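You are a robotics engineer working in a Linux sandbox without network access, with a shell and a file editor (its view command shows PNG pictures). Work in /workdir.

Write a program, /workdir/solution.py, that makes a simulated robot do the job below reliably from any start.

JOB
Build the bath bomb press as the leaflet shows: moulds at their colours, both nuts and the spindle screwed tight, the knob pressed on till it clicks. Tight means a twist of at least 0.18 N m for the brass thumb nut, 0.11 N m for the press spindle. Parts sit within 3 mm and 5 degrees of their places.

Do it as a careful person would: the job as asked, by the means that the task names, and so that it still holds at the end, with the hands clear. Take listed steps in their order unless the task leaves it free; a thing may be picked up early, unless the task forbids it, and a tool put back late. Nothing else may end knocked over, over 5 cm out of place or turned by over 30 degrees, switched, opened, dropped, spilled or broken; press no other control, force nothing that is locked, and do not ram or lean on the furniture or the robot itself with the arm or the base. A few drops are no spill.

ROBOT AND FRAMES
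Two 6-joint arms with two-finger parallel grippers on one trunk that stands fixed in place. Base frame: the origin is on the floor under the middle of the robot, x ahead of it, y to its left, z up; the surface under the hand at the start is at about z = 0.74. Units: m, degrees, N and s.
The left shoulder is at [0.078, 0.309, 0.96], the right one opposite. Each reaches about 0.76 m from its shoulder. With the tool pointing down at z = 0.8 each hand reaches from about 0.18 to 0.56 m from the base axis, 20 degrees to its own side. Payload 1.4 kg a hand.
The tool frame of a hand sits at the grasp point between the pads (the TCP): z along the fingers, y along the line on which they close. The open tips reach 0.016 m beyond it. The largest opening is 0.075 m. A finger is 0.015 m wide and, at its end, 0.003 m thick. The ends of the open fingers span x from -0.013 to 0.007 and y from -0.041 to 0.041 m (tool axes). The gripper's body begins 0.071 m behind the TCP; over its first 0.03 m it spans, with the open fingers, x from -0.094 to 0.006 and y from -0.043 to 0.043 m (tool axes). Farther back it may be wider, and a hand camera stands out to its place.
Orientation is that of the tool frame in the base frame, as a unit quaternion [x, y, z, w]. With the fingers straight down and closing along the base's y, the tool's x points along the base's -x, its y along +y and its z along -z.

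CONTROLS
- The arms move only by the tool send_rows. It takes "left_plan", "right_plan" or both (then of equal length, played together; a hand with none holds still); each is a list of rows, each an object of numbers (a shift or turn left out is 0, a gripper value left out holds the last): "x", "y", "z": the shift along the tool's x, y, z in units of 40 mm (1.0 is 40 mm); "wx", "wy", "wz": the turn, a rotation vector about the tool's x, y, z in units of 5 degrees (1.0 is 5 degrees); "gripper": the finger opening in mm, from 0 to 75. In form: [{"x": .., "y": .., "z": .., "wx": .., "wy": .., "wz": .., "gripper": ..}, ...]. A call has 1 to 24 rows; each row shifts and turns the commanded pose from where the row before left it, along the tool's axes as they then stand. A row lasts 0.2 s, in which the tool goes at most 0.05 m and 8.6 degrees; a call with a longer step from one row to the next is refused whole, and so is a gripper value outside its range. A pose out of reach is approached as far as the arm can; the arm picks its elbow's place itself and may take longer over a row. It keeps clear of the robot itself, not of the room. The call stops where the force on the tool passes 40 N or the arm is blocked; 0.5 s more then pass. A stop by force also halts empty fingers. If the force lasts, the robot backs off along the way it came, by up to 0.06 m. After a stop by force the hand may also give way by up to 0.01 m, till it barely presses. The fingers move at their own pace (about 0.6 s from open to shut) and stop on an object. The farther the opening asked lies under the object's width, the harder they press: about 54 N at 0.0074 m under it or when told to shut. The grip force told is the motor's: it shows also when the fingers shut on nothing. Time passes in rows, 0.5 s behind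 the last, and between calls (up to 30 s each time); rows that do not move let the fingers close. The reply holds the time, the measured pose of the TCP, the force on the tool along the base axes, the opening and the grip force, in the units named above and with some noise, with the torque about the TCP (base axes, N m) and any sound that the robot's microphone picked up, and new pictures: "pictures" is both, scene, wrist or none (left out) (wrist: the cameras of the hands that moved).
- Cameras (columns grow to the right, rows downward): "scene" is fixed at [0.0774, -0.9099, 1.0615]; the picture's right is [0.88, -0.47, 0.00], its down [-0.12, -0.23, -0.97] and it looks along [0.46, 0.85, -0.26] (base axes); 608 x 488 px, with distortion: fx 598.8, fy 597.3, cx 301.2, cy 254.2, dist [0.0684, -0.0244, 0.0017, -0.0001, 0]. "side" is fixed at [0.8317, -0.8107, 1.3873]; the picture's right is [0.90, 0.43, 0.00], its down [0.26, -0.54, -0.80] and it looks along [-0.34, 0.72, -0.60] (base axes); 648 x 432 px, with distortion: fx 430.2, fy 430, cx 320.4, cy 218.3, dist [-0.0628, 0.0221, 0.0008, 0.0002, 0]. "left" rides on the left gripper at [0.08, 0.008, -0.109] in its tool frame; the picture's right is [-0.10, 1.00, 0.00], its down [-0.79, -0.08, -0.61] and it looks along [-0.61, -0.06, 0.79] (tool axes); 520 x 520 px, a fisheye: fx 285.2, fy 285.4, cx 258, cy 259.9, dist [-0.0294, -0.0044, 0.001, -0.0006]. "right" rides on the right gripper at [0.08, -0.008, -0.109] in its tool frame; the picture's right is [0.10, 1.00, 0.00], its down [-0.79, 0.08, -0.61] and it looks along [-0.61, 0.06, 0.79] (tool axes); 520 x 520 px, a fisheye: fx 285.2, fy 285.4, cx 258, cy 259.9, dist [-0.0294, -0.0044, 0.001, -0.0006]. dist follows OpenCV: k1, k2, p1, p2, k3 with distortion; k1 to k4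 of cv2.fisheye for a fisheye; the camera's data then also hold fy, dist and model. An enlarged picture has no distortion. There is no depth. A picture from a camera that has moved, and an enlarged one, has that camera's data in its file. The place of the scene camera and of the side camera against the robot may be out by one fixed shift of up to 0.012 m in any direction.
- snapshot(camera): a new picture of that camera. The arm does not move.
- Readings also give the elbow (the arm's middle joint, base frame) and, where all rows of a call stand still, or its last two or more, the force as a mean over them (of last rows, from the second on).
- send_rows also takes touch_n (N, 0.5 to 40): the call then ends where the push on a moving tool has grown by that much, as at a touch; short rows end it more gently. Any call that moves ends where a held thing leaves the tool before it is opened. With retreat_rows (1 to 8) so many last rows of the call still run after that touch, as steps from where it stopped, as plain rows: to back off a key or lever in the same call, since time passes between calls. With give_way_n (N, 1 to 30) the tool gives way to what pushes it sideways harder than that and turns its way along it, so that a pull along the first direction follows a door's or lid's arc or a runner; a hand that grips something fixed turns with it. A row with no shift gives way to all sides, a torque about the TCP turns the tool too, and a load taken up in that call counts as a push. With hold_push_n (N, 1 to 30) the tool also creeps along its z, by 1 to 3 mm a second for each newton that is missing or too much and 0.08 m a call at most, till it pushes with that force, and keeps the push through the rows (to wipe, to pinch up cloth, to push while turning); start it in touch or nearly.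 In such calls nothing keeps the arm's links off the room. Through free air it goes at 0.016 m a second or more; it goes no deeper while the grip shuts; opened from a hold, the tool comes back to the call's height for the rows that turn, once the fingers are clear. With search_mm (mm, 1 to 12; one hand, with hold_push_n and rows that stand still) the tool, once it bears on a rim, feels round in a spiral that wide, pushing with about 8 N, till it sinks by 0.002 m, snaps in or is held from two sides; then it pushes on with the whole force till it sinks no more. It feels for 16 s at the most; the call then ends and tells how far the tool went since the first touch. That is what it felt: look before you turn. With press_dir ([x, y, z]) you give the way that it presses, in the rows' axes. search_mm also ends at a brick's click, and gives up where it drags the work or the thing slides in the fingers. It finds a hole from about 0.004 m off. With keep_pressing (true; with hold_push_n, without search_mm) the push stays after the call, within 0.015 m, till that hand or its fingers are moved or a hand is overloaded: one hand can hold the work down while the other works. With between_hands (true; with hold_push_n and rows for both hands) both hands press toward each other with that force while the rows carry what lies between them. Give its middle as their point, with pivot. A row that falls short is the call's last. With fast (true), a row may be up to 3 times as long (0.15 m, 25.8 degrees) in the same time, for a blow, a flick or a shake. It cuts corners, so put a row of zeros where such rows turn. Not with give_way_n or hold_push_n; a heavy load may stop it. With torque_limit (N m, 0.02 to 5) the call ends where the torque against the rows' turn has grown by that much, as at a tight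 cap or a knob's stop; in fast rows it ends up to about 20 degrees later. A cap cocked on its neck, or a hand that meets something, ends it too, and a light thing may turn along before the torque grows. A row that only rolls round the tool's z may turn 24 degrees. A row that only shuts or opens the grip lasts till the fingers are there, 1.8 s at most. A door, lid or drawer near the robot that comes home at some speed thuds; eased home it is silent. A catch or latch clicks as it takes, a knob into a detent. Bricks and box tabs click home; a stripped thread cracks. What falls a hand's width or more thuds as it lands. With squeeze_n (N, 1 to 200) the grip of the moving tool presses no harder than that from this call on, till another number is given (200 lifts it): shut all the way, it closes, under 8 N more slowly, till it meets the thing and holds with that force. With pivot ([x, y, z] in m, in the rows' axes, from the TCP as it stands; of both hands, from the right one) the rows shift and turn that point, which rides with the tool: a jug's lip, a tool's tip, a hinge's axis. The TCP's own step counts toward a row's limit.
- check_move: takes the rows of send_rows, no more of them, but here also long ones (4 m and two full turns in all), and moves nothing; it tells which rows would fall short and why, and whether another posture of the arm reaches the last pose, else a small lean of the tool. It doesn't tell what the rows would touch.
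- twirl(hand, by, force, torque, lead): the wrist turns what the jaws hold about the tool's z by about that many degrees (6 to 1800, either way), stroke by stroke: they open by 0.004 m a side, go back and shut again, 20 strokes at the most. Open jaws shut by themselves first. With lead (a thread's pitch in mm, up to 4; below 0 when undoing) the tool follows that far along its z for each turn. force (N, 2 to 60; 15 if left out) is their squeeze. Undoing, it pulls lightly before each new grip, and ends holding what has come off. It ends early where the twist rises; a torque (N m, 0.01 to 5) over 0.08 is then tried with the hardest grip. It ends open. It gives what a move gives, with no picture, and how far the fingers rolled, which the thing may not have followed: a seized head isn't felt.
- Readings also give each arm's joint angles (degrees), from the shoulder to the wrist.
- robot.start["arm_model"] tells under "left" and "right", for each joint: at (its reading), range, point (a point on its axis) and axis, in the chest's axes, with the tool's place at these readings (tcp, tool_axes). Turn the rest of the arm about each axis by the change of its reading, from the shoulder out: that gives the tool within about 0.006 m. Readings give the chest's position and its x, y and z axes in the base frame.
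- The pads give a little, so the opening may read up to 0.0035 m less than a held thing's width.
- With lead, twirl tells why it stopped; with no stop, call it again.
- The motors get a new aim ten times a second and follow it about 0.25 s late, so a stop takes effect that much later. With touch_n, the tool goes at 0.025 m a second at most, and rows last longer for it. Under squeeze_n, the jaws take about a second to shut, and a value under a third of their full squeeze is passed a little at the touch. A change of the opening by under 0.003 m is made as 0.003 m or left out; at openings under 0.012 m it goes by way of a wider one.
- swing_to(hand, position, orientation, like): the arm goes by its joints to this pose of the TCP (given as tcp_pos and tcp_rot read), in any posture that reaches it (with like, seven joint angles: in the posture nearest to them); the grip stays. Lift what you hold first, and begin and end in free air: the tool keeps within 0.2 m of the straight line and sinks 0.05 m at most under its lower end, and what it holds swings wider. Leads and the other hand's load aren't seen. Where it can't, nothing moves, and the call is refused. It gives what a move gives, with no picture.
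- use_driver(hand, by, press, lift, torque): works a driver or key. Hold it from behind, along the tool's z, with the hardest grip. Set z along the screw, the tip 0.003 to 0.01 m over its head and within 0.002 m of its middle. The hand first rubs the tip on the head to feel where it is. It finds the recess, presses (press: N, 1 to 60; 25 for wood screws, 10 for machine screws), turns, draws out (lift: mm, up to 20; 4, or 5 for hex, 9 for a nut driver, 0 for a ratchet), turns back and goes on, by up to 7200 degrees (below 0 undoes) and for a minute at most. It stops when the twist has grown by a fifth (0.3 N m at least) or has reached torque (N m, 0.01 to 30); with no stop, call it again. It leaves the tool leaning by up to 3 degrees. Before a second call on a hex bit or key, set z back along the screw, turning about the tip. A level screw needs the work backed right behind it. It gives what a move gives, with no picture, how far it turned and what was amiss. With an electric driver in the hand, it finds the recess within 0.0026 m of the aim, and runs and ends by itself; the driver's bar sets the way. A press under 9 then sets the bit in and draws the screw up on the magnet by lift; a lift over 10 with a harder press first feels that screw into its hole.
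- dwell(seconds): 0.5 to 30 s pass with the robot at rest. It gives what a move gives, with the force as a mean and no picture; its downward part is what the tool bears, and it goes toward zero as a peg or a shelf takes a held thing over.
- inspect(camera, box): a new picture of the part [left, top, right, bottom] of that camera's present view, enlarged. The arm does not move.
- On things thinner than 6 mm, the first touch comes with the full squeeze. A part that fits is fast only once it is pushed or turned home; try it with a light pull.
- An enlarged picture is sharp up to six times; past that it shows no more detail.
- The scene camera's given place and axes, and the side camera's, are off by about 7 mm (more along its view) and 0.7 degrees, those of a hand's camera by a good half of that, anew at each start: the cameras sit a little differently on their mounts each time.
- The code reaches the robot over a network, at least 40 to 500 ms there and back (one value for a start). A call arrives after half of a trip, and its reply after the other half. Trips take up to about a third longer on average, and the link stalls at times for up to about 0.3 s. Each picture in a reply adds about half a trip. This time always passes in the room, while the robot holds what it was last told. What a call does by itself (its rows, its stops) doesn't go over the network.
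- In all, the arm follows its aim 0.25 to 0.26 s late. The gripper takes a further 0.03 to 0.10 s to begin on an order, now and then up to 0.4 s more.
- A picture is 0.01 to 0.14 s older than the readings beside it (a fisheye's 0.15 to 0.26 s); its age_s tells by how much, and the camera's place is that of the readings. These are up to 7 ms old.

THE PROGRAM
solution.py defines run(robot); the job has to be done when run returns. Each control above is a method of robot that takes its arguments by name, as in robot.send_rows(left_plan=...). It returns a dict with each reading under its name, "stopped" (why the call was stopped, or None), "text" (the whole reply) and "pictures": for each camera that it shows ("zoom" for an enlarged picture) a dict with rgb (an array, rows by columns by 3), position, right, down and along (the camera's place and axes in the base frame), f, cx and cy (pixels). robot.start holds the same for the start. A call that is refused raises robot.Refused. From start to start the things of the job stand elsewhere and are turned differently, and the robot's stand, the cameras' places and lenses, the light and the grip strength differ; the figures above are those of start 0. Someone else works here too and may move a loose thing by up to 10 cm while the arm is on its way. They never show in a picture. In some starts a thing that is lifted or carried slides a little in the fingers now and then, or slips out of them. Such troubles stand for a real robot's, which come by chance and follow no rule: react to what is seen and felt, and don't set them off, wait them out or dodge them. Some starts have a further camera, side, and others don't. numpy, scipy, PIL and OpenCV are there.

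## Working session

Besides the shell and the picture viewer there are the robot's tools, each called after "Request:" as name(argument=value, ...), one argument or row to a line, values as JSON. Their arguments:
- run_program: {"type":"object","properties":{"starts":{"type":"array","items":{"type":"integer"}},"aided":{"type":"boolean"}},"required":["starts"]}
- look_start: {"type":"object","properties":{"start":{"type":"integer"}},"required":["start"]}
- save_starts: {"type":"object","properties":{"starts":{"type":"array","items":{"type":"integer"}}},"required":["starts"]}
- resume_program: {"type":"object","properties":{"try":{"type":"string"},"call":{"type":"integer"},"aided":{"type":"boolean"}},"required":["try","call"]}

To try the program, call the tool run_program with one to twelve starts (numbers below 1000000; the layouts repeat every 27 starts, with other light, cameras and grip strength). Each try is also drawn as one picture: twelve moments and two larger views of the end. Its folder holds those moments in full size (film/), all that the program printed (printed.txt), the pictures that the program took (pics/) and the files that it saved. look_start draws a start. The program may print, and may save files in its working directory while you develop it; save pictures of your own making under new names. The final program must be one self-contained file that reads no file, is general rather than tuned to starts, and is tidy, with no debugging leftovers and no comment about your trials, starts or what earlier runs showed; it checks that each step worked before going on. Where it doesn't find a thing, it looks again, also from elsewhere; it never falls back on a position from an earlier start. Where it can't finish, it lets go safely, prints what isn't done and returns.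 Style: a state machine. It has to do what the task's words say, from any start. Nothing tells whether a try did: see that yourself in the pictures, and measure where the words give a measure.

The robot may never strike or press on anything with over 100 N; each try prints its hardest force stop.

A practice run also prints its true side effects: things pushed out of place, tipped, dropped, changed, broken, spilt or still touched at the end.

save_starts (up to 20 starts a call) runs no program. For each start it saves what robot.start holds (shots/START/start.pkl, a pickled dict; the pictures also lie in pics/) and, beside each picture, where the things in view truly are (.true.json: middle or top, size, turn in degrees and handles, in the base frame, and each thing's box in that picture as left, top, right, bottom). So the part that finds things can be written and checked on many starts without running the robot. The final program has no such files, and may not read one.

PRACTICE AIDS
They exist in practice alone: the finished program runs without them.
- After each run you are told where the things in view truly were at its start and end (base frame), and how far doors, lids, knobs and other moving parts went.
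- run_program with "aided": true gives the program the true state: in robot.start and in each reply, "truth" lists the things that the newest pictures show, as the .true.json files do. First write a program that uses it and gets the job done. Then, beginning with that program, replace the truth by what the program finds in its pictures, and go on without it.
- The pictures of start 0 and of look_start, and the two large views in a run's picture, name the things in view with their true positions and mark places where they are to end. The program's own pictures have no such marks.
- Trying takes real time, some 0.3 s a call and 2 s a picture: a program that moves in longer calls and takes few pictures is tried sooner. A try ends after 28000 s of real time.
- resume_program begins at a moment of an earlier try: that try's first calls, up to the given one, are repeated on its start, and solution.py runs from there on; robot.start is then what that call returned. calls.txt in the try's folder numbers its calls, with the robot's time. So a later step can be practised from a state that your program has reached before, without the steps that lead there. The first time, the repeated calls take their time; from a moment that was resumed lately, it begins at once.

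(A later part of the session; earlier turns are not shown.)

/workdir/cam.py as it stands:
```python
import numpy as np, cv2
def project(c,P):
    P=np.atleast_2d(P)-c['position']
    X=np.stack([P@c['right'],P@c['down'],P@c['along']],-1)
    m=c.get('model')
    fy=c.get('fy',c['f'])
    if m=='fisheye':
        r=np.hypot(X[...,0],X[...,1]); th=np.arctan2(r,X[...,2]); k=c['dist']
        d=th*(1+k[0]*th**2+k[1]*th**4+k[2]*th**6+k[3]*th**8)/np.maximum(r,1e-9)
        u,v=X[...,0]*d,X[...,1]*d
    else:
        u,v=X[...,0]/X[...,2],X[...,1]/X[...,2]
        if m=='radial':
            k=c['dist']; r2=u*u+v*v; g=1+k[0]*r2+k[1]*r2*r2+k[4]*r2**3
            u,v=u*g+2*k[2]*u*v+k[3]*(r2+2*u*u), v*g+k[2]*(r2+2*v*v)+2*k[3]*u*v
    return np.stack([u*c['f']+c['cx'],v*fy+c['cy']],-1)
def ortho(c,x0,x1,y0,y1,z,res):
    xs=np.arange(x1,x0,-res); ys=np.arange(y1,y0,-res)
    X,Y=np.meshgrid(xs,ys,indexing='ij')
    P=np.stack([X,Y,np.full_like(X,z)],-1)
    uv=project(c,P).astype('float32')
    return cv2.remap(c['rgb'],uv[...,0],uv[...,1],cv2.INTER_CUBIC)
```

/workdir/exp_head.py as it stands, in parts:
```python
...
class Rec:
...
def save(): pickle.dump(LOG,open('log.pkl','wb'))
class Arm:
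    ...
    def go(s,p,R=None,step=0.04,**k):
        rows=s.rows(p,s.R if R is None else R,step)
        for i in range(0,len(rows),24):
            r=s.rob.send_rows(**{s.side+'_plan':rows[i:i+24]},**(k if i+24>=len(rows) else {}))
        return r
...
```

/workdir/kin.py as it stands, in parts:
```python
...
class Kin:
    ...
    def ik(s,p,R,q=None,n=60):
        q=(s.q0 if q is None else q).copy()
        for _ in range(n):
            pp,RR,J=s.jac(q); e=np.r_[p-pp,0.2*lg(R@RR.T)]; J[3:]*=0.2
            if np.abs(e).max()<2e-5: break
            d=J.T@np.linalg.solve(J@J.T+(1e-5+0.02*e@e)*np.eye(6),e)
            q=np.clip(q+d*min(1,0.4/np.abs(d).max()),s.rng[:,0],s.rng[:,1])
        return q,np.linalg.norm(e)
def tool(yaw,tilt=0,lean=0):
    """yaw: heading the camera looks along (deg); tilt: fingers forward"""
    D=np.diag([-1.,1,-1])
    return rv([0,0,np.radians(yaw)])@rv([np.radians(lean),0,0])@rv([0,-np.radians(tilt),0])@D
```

Request:
run_program(
  starts=[0],
)

```text
start 0: the program ran to its end; ended at 53 s after 56 calls; force stops 0; side effects: none; picture: runs/004_start0/film.png
truly, at the start (base frame, m): press base middle [0.469, -0.068, 0.81], turned -90.0 degrees; pink lower mould middle [0.444, 0.207, 0.759], turned -95.0 degrees; mould sleeve middle [0.701, 0.364, 0.766], turned 21.0 degrees; pink upper mould middle [0.535, 0.283, 0.762], turned -95.0 degrees; yellow lower mould middle [0.459, 0.374, 0.759], turned -95.0 degrees; mould sleeve middle [0.619, 0.275, 0.77], turned -95.0 degrees; yellow upper mould middle [0.527, 0.199, 0.762], turned -95.0 degrees; teal lower mould middle [0.451, 0.29, 0.759], turned -95.0 degrees; mould sleeve middle [0.611, 0.192, 0.77], turned -95.0 degrees; teal upper mould middle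 [0.542, 0.367, 0.762], turned -95.0 degrees; wide press plate middle [0.59, -0.07, 0.761], turned -90.0 degrees; red head bar middle [0.657, -0.07, 0.763], turned -90.0 degrees; stop tube middle [0.56, -0.3, 0.775], turned -90.0 degrees; stop tube middle [0.454, -0.524, 0.771], turned 98.0 degrees; brass thumb nut middle [0.48, -0.295, 0.751], turned -90.0 degrees; brass thumb nut middle [0.509, -0.35, 0.751], turned -150.0 degrees
truly, at the end (base frame, m): press base middle [0.469, -0.068, 0.81], turned -90.0 degrees; pink lower mould middle [0.444, 0.207, 0.759], turned -95.0 degrees; mould sleeve middle [0.701, 0.364, 0.766], turned 21.0 degrees; pink upper mould middle [0.535, 0.283, 0.762], turned -95.0 degrees; yellow lower mould middle [0.459, 0.374, 0.759], turned -95.0 degrees; mould sleeve middle [0.619, 0.275, 0.77], turned -95.0 degrees; yellow upper mould middle [0.527, 0.199, 0.762], turned -95.0 degrees; teal lower mould middle [0.451, 0.29, 0.759], turned -95.0 degrees; mould sleeve middle [0.611, 0.192, 0.77], turned -95.0 degrees; teal upper mould middle [0.542, 0.367, 0.762], turned -95.0 degrees; wide press plate middle [0.59, -0.07, 0.761], turned -90.0 degrees; red head bar middle [0.657, -0.07, 0.763], turned -90.0 degrees; stop tube middle [0.56, -0.3, 0.775], turned -90.0 degrees; stop tube middle [0.454, -0.524, 0.771], turned 98.0 degrees; brass thumb nut middle [0.48, -0.295, 0.751], turned -90.0 degrees; brass thumb nut middle [0.509, -0.35, 0.751], turned -150.0 degrees
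5 80.7 71.1 90.  14.2] None
step1 37.2 cmd [ 400. -200.  930.] err [-0.8 -1.4 -2.2] [-0.11  0.23  0.  ] F [0.  1.2 0. ] q [14.4 28.5 80.7 71.1 90.  14.5] None
step2 38.1 cmd [ 400.  -200.   931.5] err [-0.8 -1.8 -2.4] [-0.11  0.34 -0.11] F [-0.1 -0.8 -0.5] q [14.4 28.5 80.5 71.4 90.  14.5] None
step2 39.1 cmd [ 400. -200.  933.] err [-0.8 -1.3 -3.2] [-0.11  0.34 -0.11] F [ 0.2 -0.2 -1.1] q [14.4 28.5 80.3 71.6 90.  14.5] None
step2 40.0 cmd [ 400.  -200.   934.5] err [-0.2 -0.9 -2.7] [-0.11  0.34 -0.11] F [-0.1  0.7 -0.3] q [14.5 28.5 79.8 72.  90.  14.6] None
step2 41.0 cmd [ 400. -200.  936.] err [-0.4 -0.4 -1.6] [-0.11  0.23 -0.11] F [-1.4 -0.7 -0.4] q [14.5 28.5 79.3 72.5 90.  14.6] None
step2 42.0 cmd [ 400.  -200.   934.5] err [-0.1 -0.3  0. ] [-0.11  0.11 -0.11] F [3.3 0.8 0.7] q [14.5 28.5 79.3 72.4 90.  14.6] None
step2 43.0 cmd [ 400. -200.  933.] err [-1.  -0.4 -1. ] [-0.11  0.34 -0.11] F [1.1 0.9 0. ] q [14.6 28.5 79.8 72.  90.  14.6] None
step2 43.9 cmd [ 400.  -200.   931.5] err [-0.3 -0.4  0.4] [-0.11  0.23 -0.11] F [1.7 0.3 0.7] q [14.6 28.5 79.9 71.9 90.  14.6] None
step2 44.8 cmd [ 400. -200.  930.] err [-0.8 -0.8 -1.1] [-0.11  0.23 -0.11] F [0.9 0.1 0.2] q [14.5 28.5 80.6 71.2 90.  14.6] None
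step2 45.8 cmd [ 400.  -200.   928.5] err [-0.2 -0.5 -0. ] [-0.11  0.11 -0.11] F [-0.9 -0.5  0.5] q [14.5 28.5 80.6 71.1 90.  14.6] None
step2 46.7 cmd [ 400. -200.  927.] err [ 0.  -0.2  0.1] [ 0.    0.   -0.11] F [0.5 0.7 0.1] q [14.6 28.5 80.9 70.7 90.  14.7] None
step2 47.7 cmd [ 400.  -200.   925.5] err [-0.1 -0.3  0.7] [ 0.    0.   -0.11] F [ 1.  -0.7 -1. ] q [14.6 28.5 81.1 70.4 90.  14.7] None
step2 48.6 cmd [ 400. -200.  924.] err [-0.1 -0.1  1.1] [ 0.    0.   -0.11] F [ 1.1 -0.3  0.1] q [14.6 28.5 81.4 70.2 90.  14.7] None
step2 49.6 cmd [ 400.  -200.   925.5] err [-0.2 -0.2 -0.3] [-0.11  0.11 -0.11] F [ 0.   0.1 -0.2] q [14.6 28.5 81.4 70.2 90.  14.7] None
step2 50.5 cmd [ 400. -200.  927.] err [-0.6  0.1 -1.3] [-0.11  0.11 -0.11] F [-0.4 -0.1  0.4] q [14.6 28.5 81.3 70.4 90.  14.7] None
step2 51.4 cmd [ 400.  -200.   928.5] err [ 0.1 -0.1 -0.1] [ 0.    0.   -0.11] F [ 1.  -0.8 -0.1] q [14.6 28.5 80.7 70.9 90.  14.7] None
step2 52.4 cmd [ 400. -200.  930.] err [-0.2  0.1 -1.2] [-0.11  0.11 -0.11] F [-0.7 -1.  -1.7] q [14.7 28.5 80.6 71.1 90.  14.7] None
54.90786576271057
right hand would fall short: row 1 (row 1: joint 4 at its end (1 is at the shoulder); short by 0.316 m and 0.0 degrees; no clear posture reaches the last pose from here)
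```

```bash
cd /workdir; ls runs/*/; cat runs/004*/printed.txt
```

```text
runs/003_start0/:
calls.txt
film
film.png
pics
printed.txt
solution.py

runs/004_start0/:
calls.txt
film
film.png
log.pkl
pics
printed.txt
solution.py
/workdir/runs/004_start0 True
still 0.9 cmd [ 324.8 -224.4 1001.8] err [ 0.  -0.1  0. ] [-0.    0.   -0.11] F [-1.   0.3 -0.4] q [13.6 10.2 88.6 81.3 89.8 13.7] None
still 1.8 cmd [ 324.8 -224.4 1001.8] err [ 0.  -0.1  0. ] [-0.    0.   -0.11] F [0.1 0.1 0.2] q [13.6 10.2 88.6 81.3 89.8 13.7] None
still 2.8 cmd [ 324.8 -224.4 1001.8] err [ 0.  -0.1  0. ] [-0.    0.   -0.11] F [0.6 0.1 0. ] q [13.6 10.2 88.6 81.3 89.8 13.7] None
clock: 2.8
left_tcp_pos: [0.2809, 0.4403, 0.9664]
left_tcp_rot: [-0.003, 1.0, 0.005, 0.001]
left_contact_force: [0.9, -0.1, -0.2]
left_mean force: [0.24, -0.16, -0.31]
left_ft_torque: [0.02, -0.01, 0.02]
left_grip_width: 0.0749
left_gripper_force: 0.0
left_joint angles: [-27.7, 5.7, 0.0, 101.6, 72.2, 90.5, -27.4]
left_elbow: [0.1009, 0.321, 1.223]
right_tcp_pos: [0.3248, -0.2245, 1.0018]
right_tcp_rot: [0.001, 1.0, 0.002, 0.0]
right_contact_force: [0.6, 0.1, 0.0]
right_mean force: [-0.05, 0.36, 0.03]
right_ft_torque: [0.02, 0.01, -0.02]
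right_grip_width: 0.0749
right_gripper_force: 0.1
right_joint angles: [13.6, 10.2, 0.0, 88.6, 81.3, 89.8, 13.7]
right_elbow: [0.125, -0.284, 1.2201]
right joints allow a turn about the tool's z of: [110.0, -140.0]
chest position: [0.0001, -0.0, 0.9598]
chest axes: [[1.0, 0.0, 0.0], [0.0, 1.0, 0.0], [0.0, 0.0, 1.0]]
go 4.1 cmd [ 400. -200.  930.] err [ 0.4 -1.5  0.1] [0.23 0.   0.  ] F [-3.9 -2.  -0.3] q [14.3 28.3 80.4 71.2 89.8 14.3] None
still 5.0 cmd [ 400. -200.  930.] err [ 0.9 -1.5  0.5] [ 0.23 -0.11  0.  ] F [-1.6  0.1 -0.6] q [14.3 28.3 80.3 71.2 89.8 14.3] None
still 6.0 cmd [ 400. -200.  930.] err [ 0.9 -1.4  0.5] [ 0.23 -0.11  0.  ] F [-0.4 -1.5 -0.7] q [14.3 28.3 80.3 71.2 89.8 14.3] None
still 6.9 cmd [ 400. -200.  930.] err [ 0.9 -1.4  0.5] [ 0.23 -0.11  0.  ] F [-1.1 -0.5 -0.5] q [14.3 28.4 80.3 71.2 89.8 14.3] None
step0 7.9 cmd [ 401.5 -200.   930. ] err [ 0.7 -1.3  0.3] [ 0.23 -0.11  0.  ] F [-1.3 -0.3 -0.2] q [14.3 28.7 79.9 71.3 89.8 14.2] None
step0 8.8 cmd [ 403. -200.  930.] err [ 0.4 -0.9  0. ] [ 0.23 -0.11  0.  ] F [-0.7  0.1 -0.4] q [14.2 29.  79.5 71.4 89.8 14.2] None
step0 9.8 cmd [ 404.5 -200.   930. ] err [ 0.7 -1.1 -0.4] [ 0.23 -0.23  0.  ] F [-1.8 -0.5 -0.2] q [14.2 29.3 79.  71.4 89.8 14.2] None
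step0 10.7 cmd [ 406. -200.  930.] err [1.  0.  0.4] [ 0.34 -0.23  0.  ] F [-1.7 -0.6 -0.9] q [14.3 29.7 78.2 71.8 89.8 14.3] None
step0 11.7 cmd [ 404.5 -200.   930. ] err [2.6 0.3 0.5] [ 0.34 -0.23  0.  ] F [ 0.5 -0.1  0.3] q [14.3 29.7 78.2 71.8 89.8 14.3] None
step0 12.7 cmd [ 403. -200.  930.] err [ 1.6  0.  -1.6] [0.23 0.23 0.11] F [3.2 0.1 0.2] q [14.3 29.6 78.9 71.6 89.8 14.3] None
step0 13.6 cmd [ 401.5 -200.   930. ] err [ 0.5 -0.9 -2.6] [0.11 0.34 0.11] F [ 1.5 -0.3 -0.3] q [14.3 29.1 79.9 71.3 89.8 14.3] None
step0 14.6 cmd [ 400. -200.  930.] err [ 1.9 -0.9 -2.7] [0.11 0.34 0.11] F [0.7 0.  0.4] q [14.3 29.2 79.9 71.3 89.8 14.3] None
step0 15.5 cmd [ 398.5 -200.   930. ] err [ 1.2 -0.9 -3. ] [0.11 0.34 0.  ] F [1.6 0.4 0.6] q [14.4 28.7 80.7 71.  89.8 14.4] None
step0 16.5 cmd [ 397. -200.  930.] err [ 0.5 -0.9 -2.7] [0.11 0.34 0.  ] F [1.  0.4 0.4] q [14.5 28.3 81.2 70.9 89.8 14.5] None
step0 17.4 cmd [ 395.5 -200.   930. ] err [-0.1 -1.  -1.5] [0.11 0.34 0.  ] F [ 0.6  1.  -0.3] q [14.5 27.5 82.1 70.6 89.8 14.5] None
step0 18.4 cmd [ 394. -200.  930.] err [-0.9 -0.8 -2. ] [0.11 0.46 0.  ] F [1.1 0.9 0.3] q [14.6 27.2 82.6 70.5 89.8 14.6] None
step0 19.3 cmd [ 395.5 -200.   930. ] err [-2.7 -0.4 -2.2] [-0.23  0.46 -0.11] F [-0.2 -1.3 -0.1] q [14.8 27.3 82.6 70.6 90.1 14.9] None
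step0 20.2 cmd [ 397. -200.  930.] err [-1.7 -0.3  0.3] [ 0.   -0.11 -0.11] F [-0.8 -0.6 -0.2] q [14.7 27.3 81.9 70.7 90.  14.8] None
step0 21.2 cmd [ 398.5 -200.   930. ] err [-1.3 -0.7  1.4] [ 0.   -0.23 -0.23] F [-0.9 -1.   0.2] q [14.6 27.5 81.4 71.  90.  14.8] None
step0 22.1 cmd [ 400. -200.  930.] err [-1.6 -0.6  1.2] [ 0.   -0.23 -0.23] F [-0.5 -0.2  0. ] q [14.5 27.9 80.9 71.1 90.  14.7] None
step1 23.1 cmd [ 400.  -198.5  930. ] err [-1.  -1.   0.9] [ 0.   -0.23 -0.11] F [-1.2 -0.4 -0.9] q [14.7 28.  80.8 71.1 90.  14.8] None
step1 24.0 cmd [ 400. -197.  930.] err [ 0.8 -1.4  0.3] [ 0.   -0.23 -0.11] F [-1.8 -0.8  0.1] q [14.8 28.5 80.1 71.2 90.  14.9] None
step1 24.9 cmd [ 400.  -195.5  930. ] err [ 0.8 -1.8  0.1] [ 0.   -0.23 -0.11] F [ 1.4 -0.5 -0.7] q [14.9 28.5 80.1 71.2 90.  15. ] None
step1 25.9 cmd [ 400. -194.  930.] err [ 0.  -1.   0.2] [ 0.   -0.23 -0.11] F [-0.8  0.1  0. ] q [15.3 28.5 80.1 71.2 90.  15.4] None
step1 26.8 cmd [ 400.  -195.5  930. ] err [ 0.5 -0.1  0.1] [ 0.   -0.23 -0.11] F [-0.4  0.5  0.6] q [15.2 28.5 80.1 71.2 90.  15.3] None
step1 27.8 cmd [ 400. -197.  930.] err [ 0.1  0.  -0.4] [ 0.    0.   -0.23] F [0.5 0.9 1. ] q [15.  28.5 80.3 71.2 90.  15.2] None
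step1 28.7 cmd [ 400.  -198.5  930. ] err [ 0.5  0.2 -0.3] [ 0.    0.   -0.23] F [-1.  -0.4  0.1] q [14.8 28.6 80.2 71.2 90.  15. ] None
step1 29.7 cmd [ 400. -200.  930.] err [ 0.8  0.7 -0.3] [ 0.   -0.11 -0.23] F [-0.1 -0.1  0. ] q [14.7 28.5 80.2 71.2 90.  14.9] None
step1 30.6 cmd [ 400.  -201.5  930. ] err [ 0.4  0.5 -1.8] [-0.11  0.11 -0.23] F [ 1.3 -1.6  0.4] q [14.4 28.5 80.5 71.1 90.  14.6] None
step1 31.5 cmd [ 400. -203.  930.] err [ 0.1  1.  -1.8] [-0.11  0.23 -0.23] F [0.7 0.8 0. ] q [14.3 28.5 80.6 71.  90.  14.5] None
step1 32.5 cmd [ 400.  -204.5  930. ] err [ 0.6  0.2 -1.5] [-0.11  0.23 -0.23] F [ 4.   0.8 -0.3] q [14.  28.5 80.6 71.  90.  14.1] None
step1 33.4 cmd [ 400. -206.  930.] err [ 0.5  0.5 -2.3] [-0.11  0.34 -0.23] F [ 0.7  0.3 -0.3] q [13.8 28.5 80.7 71.  90.  14. ] None
step1 34.4 cmd [ 400.  -204.5  930. ] err [ 0.4 -0.5 -2.4] [-0.11  0.34 -0.11] F [-0.4  0.8 -0.2] q [13.9 28.5 80.7 71.  90.  14. ] None
step1 35.3 cmd [ 400. -203.  930.] err [ 0.2 -1.1 -2.2] [-0.11  0.34 -0.11] F [ 0.1  0.5 -0.1] q [14.  28.5 80.8 71.  90.  14.1] None
step1 36.3 cmd [ 400.  -201.5  930. ] err [-0.5 -1.7 -2.3] [-0.11  0.23  0.  ] F [0.3 0.6 0.4] q [14.2 28.5 80.7 71.1 90.  14.2] None
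step1 37.2 cmd [ 400. -200.  930.] err [-0.8 -1.4 -2.2] [-0.11  0.23  0.  ] F [0.  1.2 0. ] q [14.4 28.5 80.7 71.1 90.  14.5] None
step2 38.1 cmd [ 400.  -200.   931.5] err [-0.8 -1.8 -2.4] [-0.11  0.34 -0.11] F [-0.1 -0.8 -0.5] q [14.4 28.5 80.5 71.4 90.  14.5] None
step2 39.1 cmd [ 400. -200.  933.] err [-0.8 -1.3 -3.2] [-0.11  0.34 -0.11] F [ 0.2 -0.2 -1.1] q [14.4 28.5 80.3 71.6 90.  14.5] None
step2 40.0 cmd [ 400.  -200.   934.5] err [-0.2 -0.9 -2.7] [-0.11  0.34 -0.11] F [-0.1  0.7 -0.3] q [14.5 28.5 79.8 72.  90.  14.6] None
step2 41.0 cmd [ 400. -200.  936.] err [-0.4 -0.4 -1.6] [-0.11  0.23 -0.11] F [-1.4 -0.7 -0.4] q [14.5 28.5 79.3 72.5 90.  14.6] None
step2 42.0 cmd [ 400.  -200.   934.5] err [-0.1 -0.3  0. ] [-0.11  0.11 -0.11] F [3.3 0.8 0.7] q [14.5 28.5 79.3 72.4 90.  14.6] None
step2 43.0 cmd [ 400. -200.  933.] err [-1.  -0.4 -1. ] [-0.11  0.34 -0.11] F [1.1 0.9 0. ] q [14.6 28.5 79.8 72.  90.  14.6] None
step2 43.9 cmd [ 400.  -200.   931.5] err [-0.3 -0.4  0.4] [-0.11  0.23 -0.11] F [1.7 0.3 0.7] q [14.6 28.5 79.9 71.9 90.  14.6] None
step2 44.8 cmd [ 400. -200.  930.] err [-0.8 -0.8 -1.1] [-0.11  0.23 -0.11] F [0.9 0.1 0.2] q [14.5 28.5 80.6 71.2 90.  14.6] None
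step2 45.8 cmd [ 400.  -200.   928.5] err [-0.2 -0.5 -0. ] [-0.11  0.11 -0.11] F [-0.9 -0.5  0.5] q [14.5 28.5 80.6 71.1 90.  14.6] None
step2 46.7 cmd [ 400. -200.  927.] err [ 0.  -0.2  0.1] [ 0.    0.   -0.11] F [0.5 0.7 0.1] q [14.6 28.5 80.9 70.7 90.  14.7] None
step2 47.7 cmd [ 400.  -200.   925.5] err [-0.1 -0.3  0.7] [ 0.    0.   -0.11] F [ 1.  -0.7 -1. ] q [14.6 28.5 81.1 70.4 90.  14.7] None
step2 48.6 cmd [ 400. -200.  924.] err [-0.1 -0.1  1.1] [ 0.    0.   -0.11] F [ 1.1 -0.3  0.1] q [14.6 28.5 81.4 70.2 90.  14.7] None
step2 49.6 cmd [ 400.  -200.   925.5] err [-0.2 -0.2 -0.3] [-0.11  0.11 -0.11] F [ 0.   0.1 -0.2] q [14.6 28.5 81.4 70.2 90.  14.7] None
step2 50.5 cmd [ 400. -200.  927.] err [-0.6  0.1 -1.3] [-0.11  0.11 -0.11] F [-0.4 -0.1  0.4] q [14.6 28.5 81.3 70.4 90.  14.7] None
step2 51.4 cmd [ 400.  -200.   928.5] err [ 0.1 -0.1 -0.1] [ 0.    0.   -0.11] F [ 1.  -0.8 -0.1] q [14.6 28.5 80.7 70.9 90.  14.7] None
step2 52.4 cmd [ 400. -200.  930.] err [-0.2  0.1 -1.2] [-0.11  0.11 -0.11] F [-0.7 -1.  -1.7] q [14.7 28.5 80.6 71.1 90.  14.7] None
54.90786576271057
right hand would fall short: row 1 (row 1: joint 4 at its end (1 is at the shoulder); short by 0.316 m and 0.0 degrees; no clear posture reaches the last pose from here)
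```

```bash
cd /workdir; cat > e2.py <<'EOF'
def run(robot):
    rob=Rec(robot); rng=np.random.default_rng(1)
    def shot(a,p,R,zooms=()):
        q,e=a.k.ik(np.array(p),R,a.q())
        if e>1e-3: print('skip',p); return
        a.go(p,R); rob.tag=a.side
        rob.send_rows(**{a.side+'_plan':[{}]},pictures='wrist')
        for z in zooms: rob.inspect(camera=a.side,box=z)
        rob.tag=None
    Z=[130,60,390,320]
    R=Arm(rob,'right'); L=Arm(rob,'left')
    for a,sg in ((R,-1),(L,1)):
        n=0
        while n<16:
            p=np.array([rng.uniform(0.3,0.52),rng.uniform(-0.25,0.1) if sg<0 else rng.uniform(-0.1,0.2),rng.uniform(0.925,1.0)])
            head=np.degrees(np.arctan2(p[1]-sg*0.3,p[0]-0.06))
            Rt=tool(head+rng.uniform(-90,90),rng.uniform(-15,25),rng.uniform(-12,12))
            q,e=a.k.ik(p,Rt,a.q())
            c=p+Rt@[0.08,0,-0.109]; v=Rt.T@(np.array([0.47,-0.07,0.76])-c); v/=np.linalg.norm(v)
            if e>1e-3 or q[2]>2.7 or np.abs(q[5])>1.9 or v@[-0.3,0,0.954]<0.88: continue
            shot(a,p,Rt); n+=1
        if sg<0:
            shot(a,[0.47,-0.07,0.93],tool(20,0),[Z])
            shot(a,[0.50,-0.25,0.95],tool(0,0),[Z])
            shot(a,[0.53,-0.40,0.92],tool(0,5),[Z])
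            shot(a,[0.53,-0.36,0.85],tool(0,5),[Z])
            shot(a,[0.56,-0.45,0.88],tool(0,15),[Z])
            shot(a,[0.53,-0.50,0.86],tool(0,25),[Z])
            shot(a,[0.50,-0.42,0.95],tool(0,5))
            shot(a,[0.58,-0.10,0.93],tool(15,25),[Z])
            shot(a,[0.33,-0.3,0.98],tool(0,0))
            for g in (75,50,25,0):
                rob.tag='grip'; rob.send_rows(right_plan=[dict(gripper=g),{}],pictures='wrist')
            rob.send_rows(right_plan=[dict(gripper=75)])
        else:
            shot(a,[0.48,0.25,0.95],tool(0,0),[Z])
            shot(a,[0.50,0.28,0.88],tool(0,0),[Z])
            shot(a,[0.60,0.28,0.90],tool(0,20),[Z])
            shot(a,[0.47,0.25,0.82],tool(0,0),[Z])
            shot(a,[0.33,0.3,0.98],tool(0,0))
    save()
EOF
cat kin.py exp_head.py e2.py > solution.py
```

```text
(no output)
```

Request:
run_program(
  starts=[0,13],
)

```text
start 0: the program ran to its end; ended at 140 s after 91 calls; force stops 0; side effects: none; picture: runs/005_start0/film.png
truly, at the start (base frame, m): press base middle [0.469, -0.068, 0.81], turned -90.0 degrees; pink lower mould middle [0.444, 0.207, 0.759], turned -95.0 degrees; mould sleeve middle [0.701, 0.364, 0.766], turned 21.0 degrees; pink upper mould middle [0.535, 0.283, 0.762], turned -95.0 degrees; yellow lower mould middle [0.459, 0.374, 0.759], turned -95.0 degrees; mould sleeve middle [0.619, 0.275, 0.77], turned -95.0 degrees; yellow upper mould middle [0.527, 0.199, 0.762], turned -95.0 degrees; teal lower mould middle [0.451, 0.29, 0.759], turned -95.0 degrees; mould sleeve middle [0.611, 0.192, 0.77], turned -95.0 degrees; teal upper mould middle [0.542, 0.367, 0.762], turned -95.0 degrees; wide press plate middle [0.59, -0.07, 0.761], turned -90.0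 degrees; red head bar middle [0.657, -0.07, 0.763], turned -90.0 degrees; stop tube middle [0.56, -0.3, 0.775], turned -90.0 degrees; stop tube middle [0.454, -0.524, 0.771], turned 98.0 degrees; brass thumb nut middle [0.48, -0.295, 0.751], turned -90.0 degrees; brass thumb nut middle [0.509, -0.35, 0.751], turned -150.0 degrees
truly, at the end (base frame, m): press base middle [0.469, -0.068, 0.81], turned -90.0 degrees; pink lower mould middle [0.444, 0.207, 0.759], turned -95.0 degrees; mould sleeve middle [0.701, 0.364, 0.766], turned 21.0 degrees; pink upper mould middle [0.535, 0.283, 0.762], turned -95.0 degrees; yellow lower mould middle [0.459, 0.374, 0.759], turned -95.0 degrees; mould sleeve middle [0.619, 0.275, 0.77], turned -95.0 degrees; yellow upper mould middle [0.527, 0.199, 0.762], turned -95.0 degrees; teal lower mould middle [0.451, 0.29, 0.759], turned -95.0 degrees; mould sleeve middle [0.611, 0.192, 0.77], turned -95.0 degrees; teal upper mould middle [0.542, 0.367, 0.762], turned -95.0 degrees; wide press plate middle [0.59, -0.07, 0.761], turned -90.0 degrees; red head bar middle [0.657, -0.07, 0.763], turned -90.0 degrees; stop tube middle [0.56, -0.3, 0.775], turned -90.0 degrees; stop tube middle [0.454, -0.524, 0.771], turned 98.0 degrees; brass thumb nut middle [0.48, -0.295, 0.751], turned -90.0 degrees; brass thumb nut middle [0.509, -0.35, 0.751], turned -150.0 degrees
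skip [0.47, -0.07, 0.93]
skip [0.5, -0.25, 0.95]
skip [0.53, -0.4, 0.92]
skip [0.5, -0.42, 0.95]
skip [0.58, -0.1, 0.93]
skip [0.48, 0.25, 0.95]

start 13: the program ran to its end; ended at 130 s after 91 calls; force stops 0; side effects: none; picture: runs/005_start13/film.png
truly, at the start (base frame, m): press base middle [0.465, -0.074, 0.81], turned -93.0 degrees; pink lower mould middle [0.461, 0.166, 0.759], turned -90.0 degrees; mould sleeve middle [0.629, 0.334, 0.77], turned -90.0 degrees; pink upper mould middle [0.545, 0.25, 0.762], turned -90.0 degrees; yellow lower mould middle [0.461, 0.334, 0.759], turned -90.0 degrees; mould sleeve middle [0.629, 0.25, 0.77], turned -90.0 degrees; yellow upper mould middle [0.545, 0.166, 0.762], turned -90.0 degrees; teal lower mould middle [0.461, 0.25, 0.759], turned -90.0 degrees; mould sleeve middle [0.629, 0.166, 0.77], turned -90.0 degrees; teal upper mould middle [0.516, 0.416, 0.758], turned 164.0 degrees; wide press plate middle [0.59, -0.07, 0.761], turned -90.0 degrees; red head bar middle [0.657, -0.07, 0.763], turned -90.0 degrees; stop tube middle [0.56, -0.3, 0.775], turned -90.0 degrees; stop tube middle [0.614, -0.498, 0.771], turned 96.0 degrees; brass thumb nut middle [0.48, -0.295, 0.751], turned -90.0 degrees; brass thumb nut middle [0.497, -0.346, 0.751], turned -163.0 degrees
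truly, at the end (base frame, m): press base middle [0.465, -0.074, 0.81], turned -93.0 degrees; pink lower mould middle [0.461, 0.166, 0.759], turned -90.0 degrees; mould sleeve middle [0.629, 0.334, 0.77], turned -90.0 degrees; pink upper mould middle [0.545, 0.25, 0.762], turned -90.0 degrees; yellow lower mould middle [0.461, 0.334, 0.759], turned -90.0 degrees; mould sleeve middle [0.629, 0.25, 0.77], turned -90.0 degrees; yellow upper mould middle [0.545, 0.166, 0.762], turned -90.0 degrees; teal lower mould middle [0.461, 0.25, 0.759], turned -90.0 degrees; mould sleeve middle [0.629, 0.166, 0.77], turned -90.0 degrees; teal upper mould middle [0.516, 0.416, 0.758], turned 164.0 degrees; wide press plate middle [0.59, -0.07, 0.761], turned -90.0 degrees; red head bar middle [0.657, -0.07, 0.763], turned -90.0 degrees; stop tube middle [0.56, -0.3, 0.775], turned -90.0 degrees; stop tube middle [0.614, -0.498, 0.771], turned 96.0 degrees; brass thumb nut middle [0.48, -0.295, 0.751], turned -90.0 degrees; brass thumb nut middle [0.497, -0.346, 0.751], turned -163.0 degrees
skip [0.47, -0.07, 0.93]
skip [0.5, -0.25, 0.95]
skip [0.53, -0.4, 0.92]
skip [0.5, -0.42, 0.95]
skip [0.58, -0.1, 0.93]
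skip [0.48, 0.25, 0.95]
```

```bash
cd /workdir; ls runs/; ls -la --time-style=full-iso runs/005*/ runs/006*/ | grep -E "log.pkl|solution"
```

```text
003_start0
004_start0
005_start0
005_start13
-rw-r--r-- 1 agent agent 44135682 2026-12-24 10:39:56.340084855 +0000 log.pkl
-rw-r--r-- 1 agent agent     5503 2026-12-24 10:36:17.270783918 +0000 solution.py
-rw-r--r-- 1 agent agent 44136233 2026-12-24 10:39:37.012085723 +0000 log.pkl
-rw-r--r-- 1 agent agent     5503 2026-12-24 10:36:19.674639022 +0000 solution.pyls: cannot access 'runs/006*/': No such file or directory
```

```bash
cd /workdir; cat > mont.py <<'EOF'
import cv2,numpy as np,sys
def mont(ims,out,cols=3,size=520,gain=True,labels=None):
    o=[]
    for i,im in enumerate(ims):
        h,w=im.shape[:2]; s=size/max(h,w)
        im=cv2.resize(im,(int(w*s),int(h*s)),interpolation=cv2.INTER_AREA if s<1 else cv2.INTER_CUBIC)
        if gain: im=(255*np.clip(im/max(np.percentile(im,99),1)*0.95,0,1)**0.8).astype('uint8')
        t=np.zeros((size,size,3),'uint8'); t[:im.shape[0],:im.shape[1]]=im
        cv2.putText(t,str(labels[i] if labels else i),(5,20),0,0.6,(255,255,0),2); o.append(t)
    while len(o)%cols: o.append(np.zeros_like(o[0]))
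    m=np.vstack([np.hstack(o[i:i+cols]) for i in range(0,len(o),cols)])
    cv2.imwrite(out,m[...,::-1])
EOF
python3 -c "
import pickle
from mont import *
L=pickle.load(open('runs/005_start0/log.pkl','rb'))
P=[(i,n,c,p) for i,(n,k,r,t) in enumerate(L) for c,p in r.get('pictures',{}).items() if i]
print([(i,c) for i,n,c,p in P])
S=[x for x in P if 34<=x[0]<=48]
mont([x[3]['rgb'] for x in S][:9],'v/a.png',labels=[x[0] for x in S])
z=[x for x in P if x[2]=='zoom'][0]; print({k:v for k,v in z[3].items() if k!='rgb'}, L[z[0]][2]['text']); print({k:v for k,v in L[z[0]-1][2]['pictures']['right'].items() if k!='rgb'})
"
```

```text
[(2, 'right'), (4, 'right'), (6, 'right'), (8, 'right'), (10, 'right'), (12, 'right'), (14, 'right'), (16, 'right'), (18, 'right'), (20, 'right'), (22, 'right'), (24, 'right'), (26, 'right'), (28, 'right'), (30, 'right'), (32, 'right'), (34, 'right'), (35, 'zoom'), (37, 'right'), (38, 'zoom'), (40, 'right'), (41, 'zoom'), (43, 'right'), (44, 'right'), (45, 'right'), (46, 'right'), (47, 'right'), (50, 'left'), (52, 'left'), (54, 'left'), (56, 'left'), (58, 'left'), (60, 'left'), (62, 'left'), (64, 'left'), (66, 'left'), (68, 'left'), (70, 'left'), (72, 'left'), (74, 'left'), (76, 'left'), (78, 'left'), (80, 'left'), (82, 'left'), (83, 'zoom'), (85, 'left'), (86, 'zoom'), (88, 'left'), (89, 'zoom'), (91, 'left')]
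{'position': array([ 0.4377, -0.3689,  0.9523]), 'right': array([-0.096 ,  0.9953, -0.0137]), 'down': array([0.7266, 0.0795, 0.6825]), 'along': array([ 0.6803,  0.0556, -0.7308]), 'f': 413.7, 'cx': 254.8, 'cy': 412.1, 'age_s': 0.184} 1.45 times; it has an f, cx and cy of its own
{'position': array([ 0.4377, -0.3689,  0.9523]), 'right': array([-0.096 ,  0.9953, -0.0137]), 'down': array([0.7266, 0.0795, 0.6825]), 'along': array([ 0.6803,  0.0556, -0.7308]), 'f': 285.2, 'cx': 258.0, 'cy': 259.9, 'fy': 285.4, 'dist': array([-0.0294, -0.0044,  0.001 , -0.0006]), 'model': 'fisheye', 'age_s': 0.158}
```

View /workdir/v/a.png

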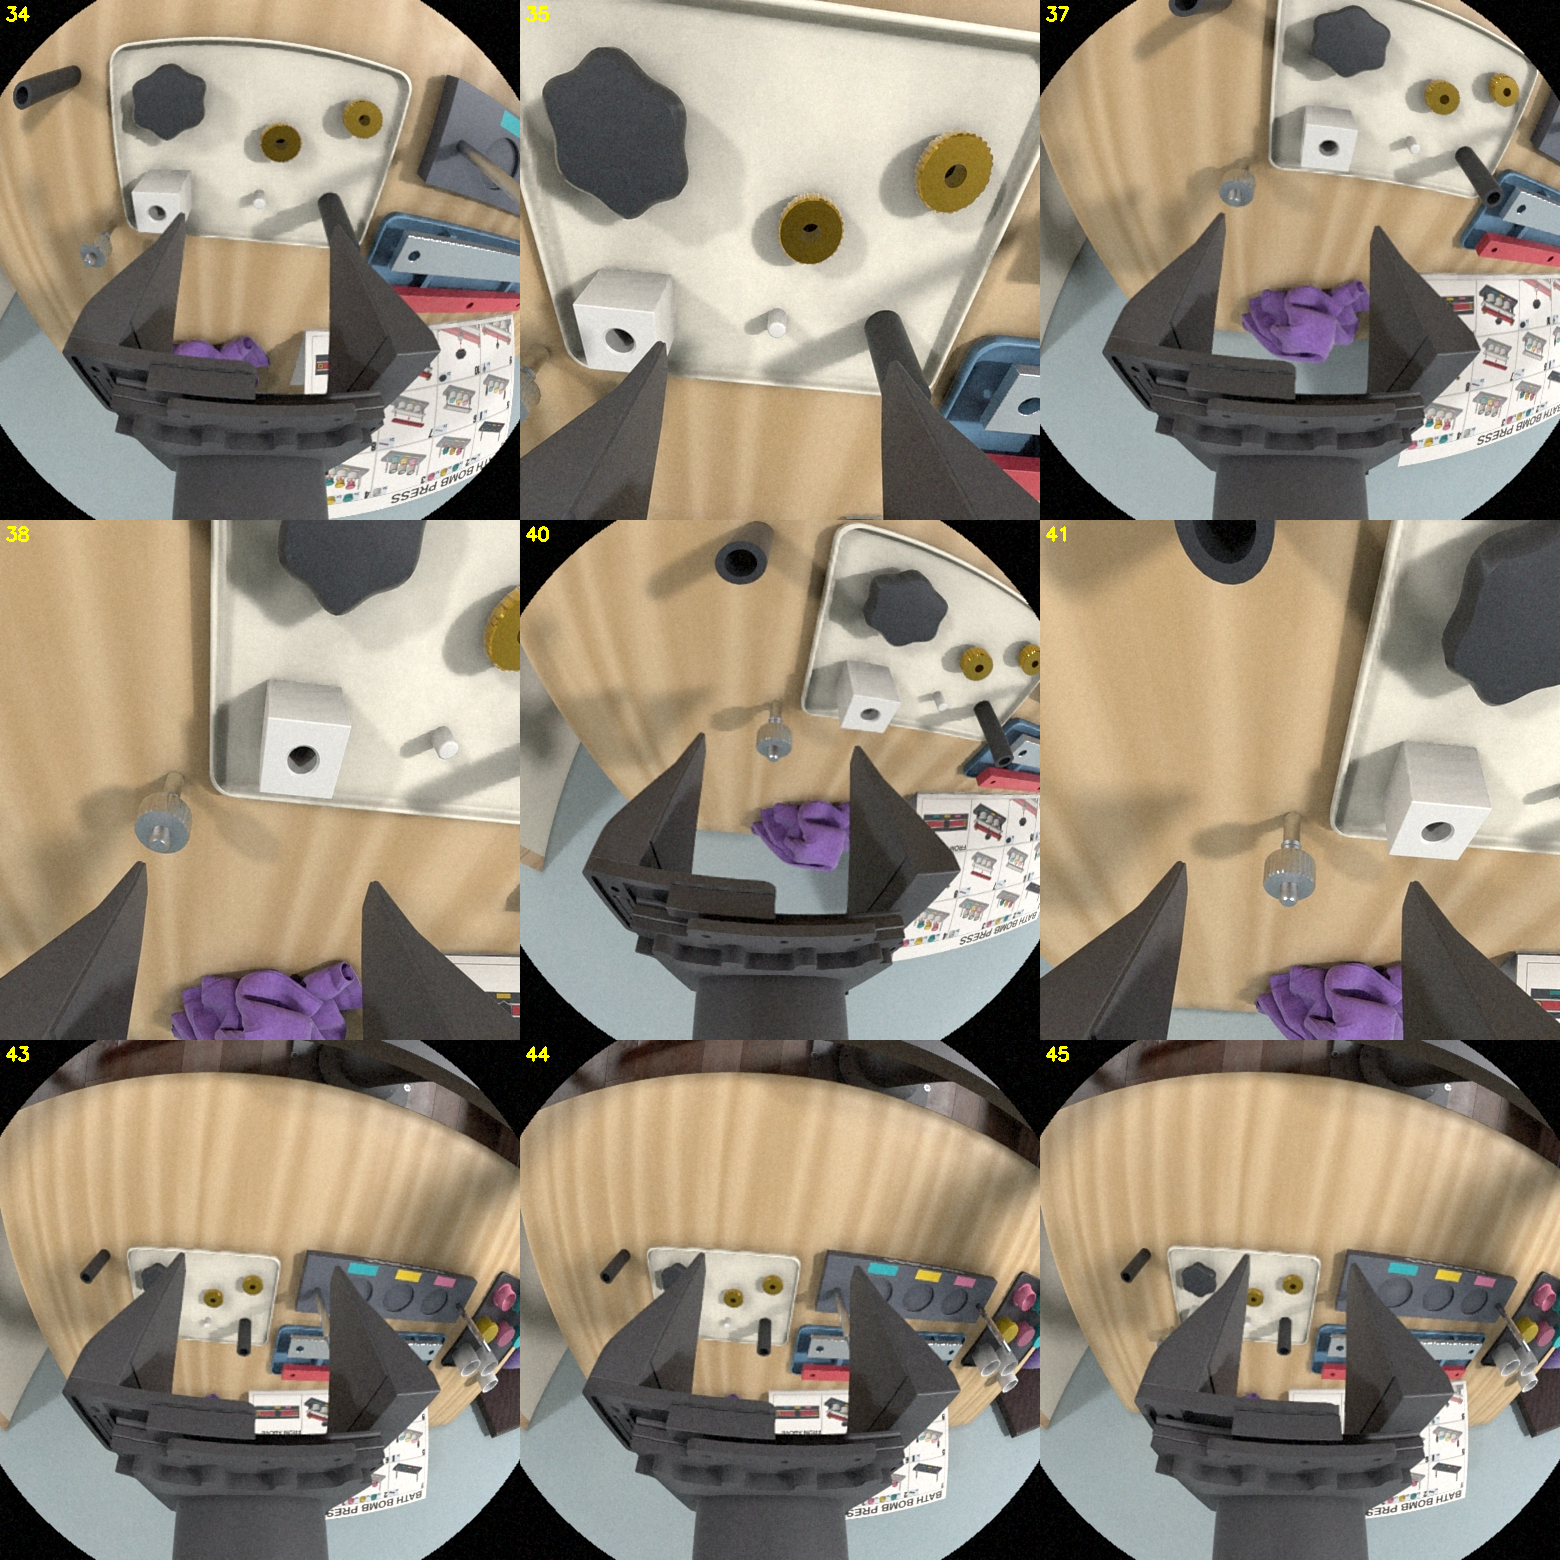

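```bash
cd /workdir; python3 -c "
import pickle
from mont import *
L=pickle.load(open('runs/005_start0/log.pkl','rb'))
P=[(i,n,c,p) for i,(n,k,r,t) in enumerate(L) for c,p in r.get('pictures',{}).items() if i]
S=[x for x in P if x[0] in (2,6,12,52,82,83,85,88,89)]
mont([x[3]['rgb'] for x in S][:9],'v/a.png',labels=[x[0] for x in S])
"
```

```text
(no output)
```

View /workdir/v/a.png

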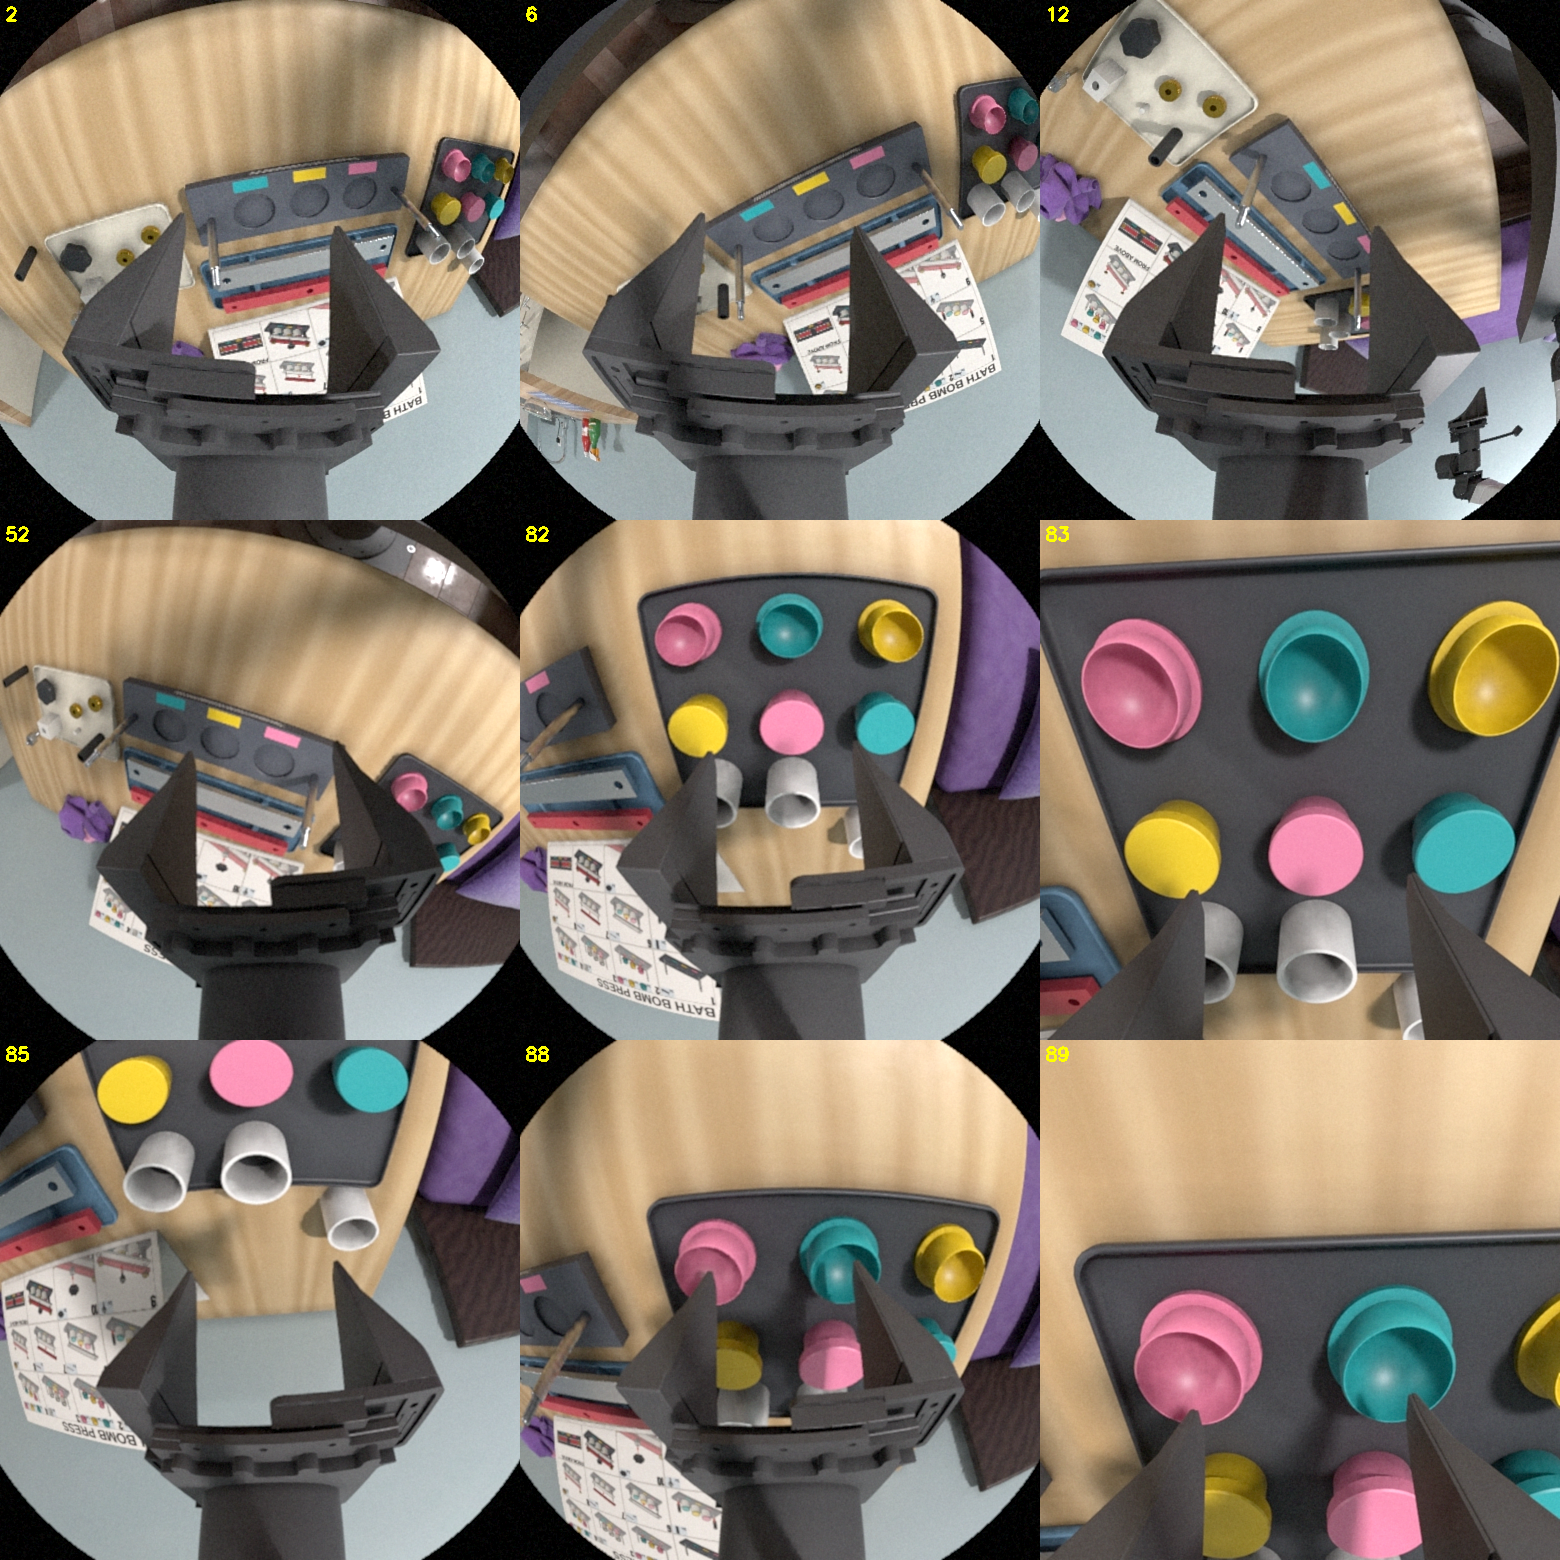

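```bash
cd /workdir; python3 -c "
import pickle,json,cv2,numpy as np
from cam import *
from mont import *
def load(n):
    c=json.load(open(f'runs/003_start0/pics/{n}.json')); c={k:(np.array(v) if isinstance(v,list) else v) for k,v in c.items()}
    c['rgb']=cv2.imread(f'runs/003_start0/pics/{n}.png')[...,::-1].copy(); return c
c=load('009_zoom')
im=ortho(c,0.40,0.70,-0.27,0.13,0.758,0.0004)
im=np.clip(im*2.0,0,255).astype('uint8')
for k in range(0,1000,50): cv2.line(im,(k,0),(k,8),(255,255,0)); cv2.putText(im,'%d'%(130-k*0.4),(k,20),0,0.35,(255,255,0))
for k in range(0,750,50): cv2.line(im,(0,k),(8,k),(255,255,0)); cv2.putText(im,'%d'%(700-k*0.4),(10,k),0,0.35,(255,255,0))
cv2.imwrite('v/a.png',im[...,::-1])
L=pickle.load(open('runs/005_start0/log.pkl','rb'))
ims=[L[i][2]['pictures']['right']['rgb'][190:450,50:460] for i in (44,45,46,47)]
m=np.vstack([np.hstack(ims[:2]),np.hstack(ims[2:])]); m=cv2.resize(m,None,fx=1.7,fy=1.7,interpolation=cv2.INTER_CUBIC)
cv2.imwrite('v/b.png',np.clip(m*1.8,0,255).astype('uint8')[...,::-1]); print([L[i][2]['right_grip_width'] for i in (44,45,46,47)])
"
```

```text
[0.0749, 0.0499, 0.025, 0.0]
```

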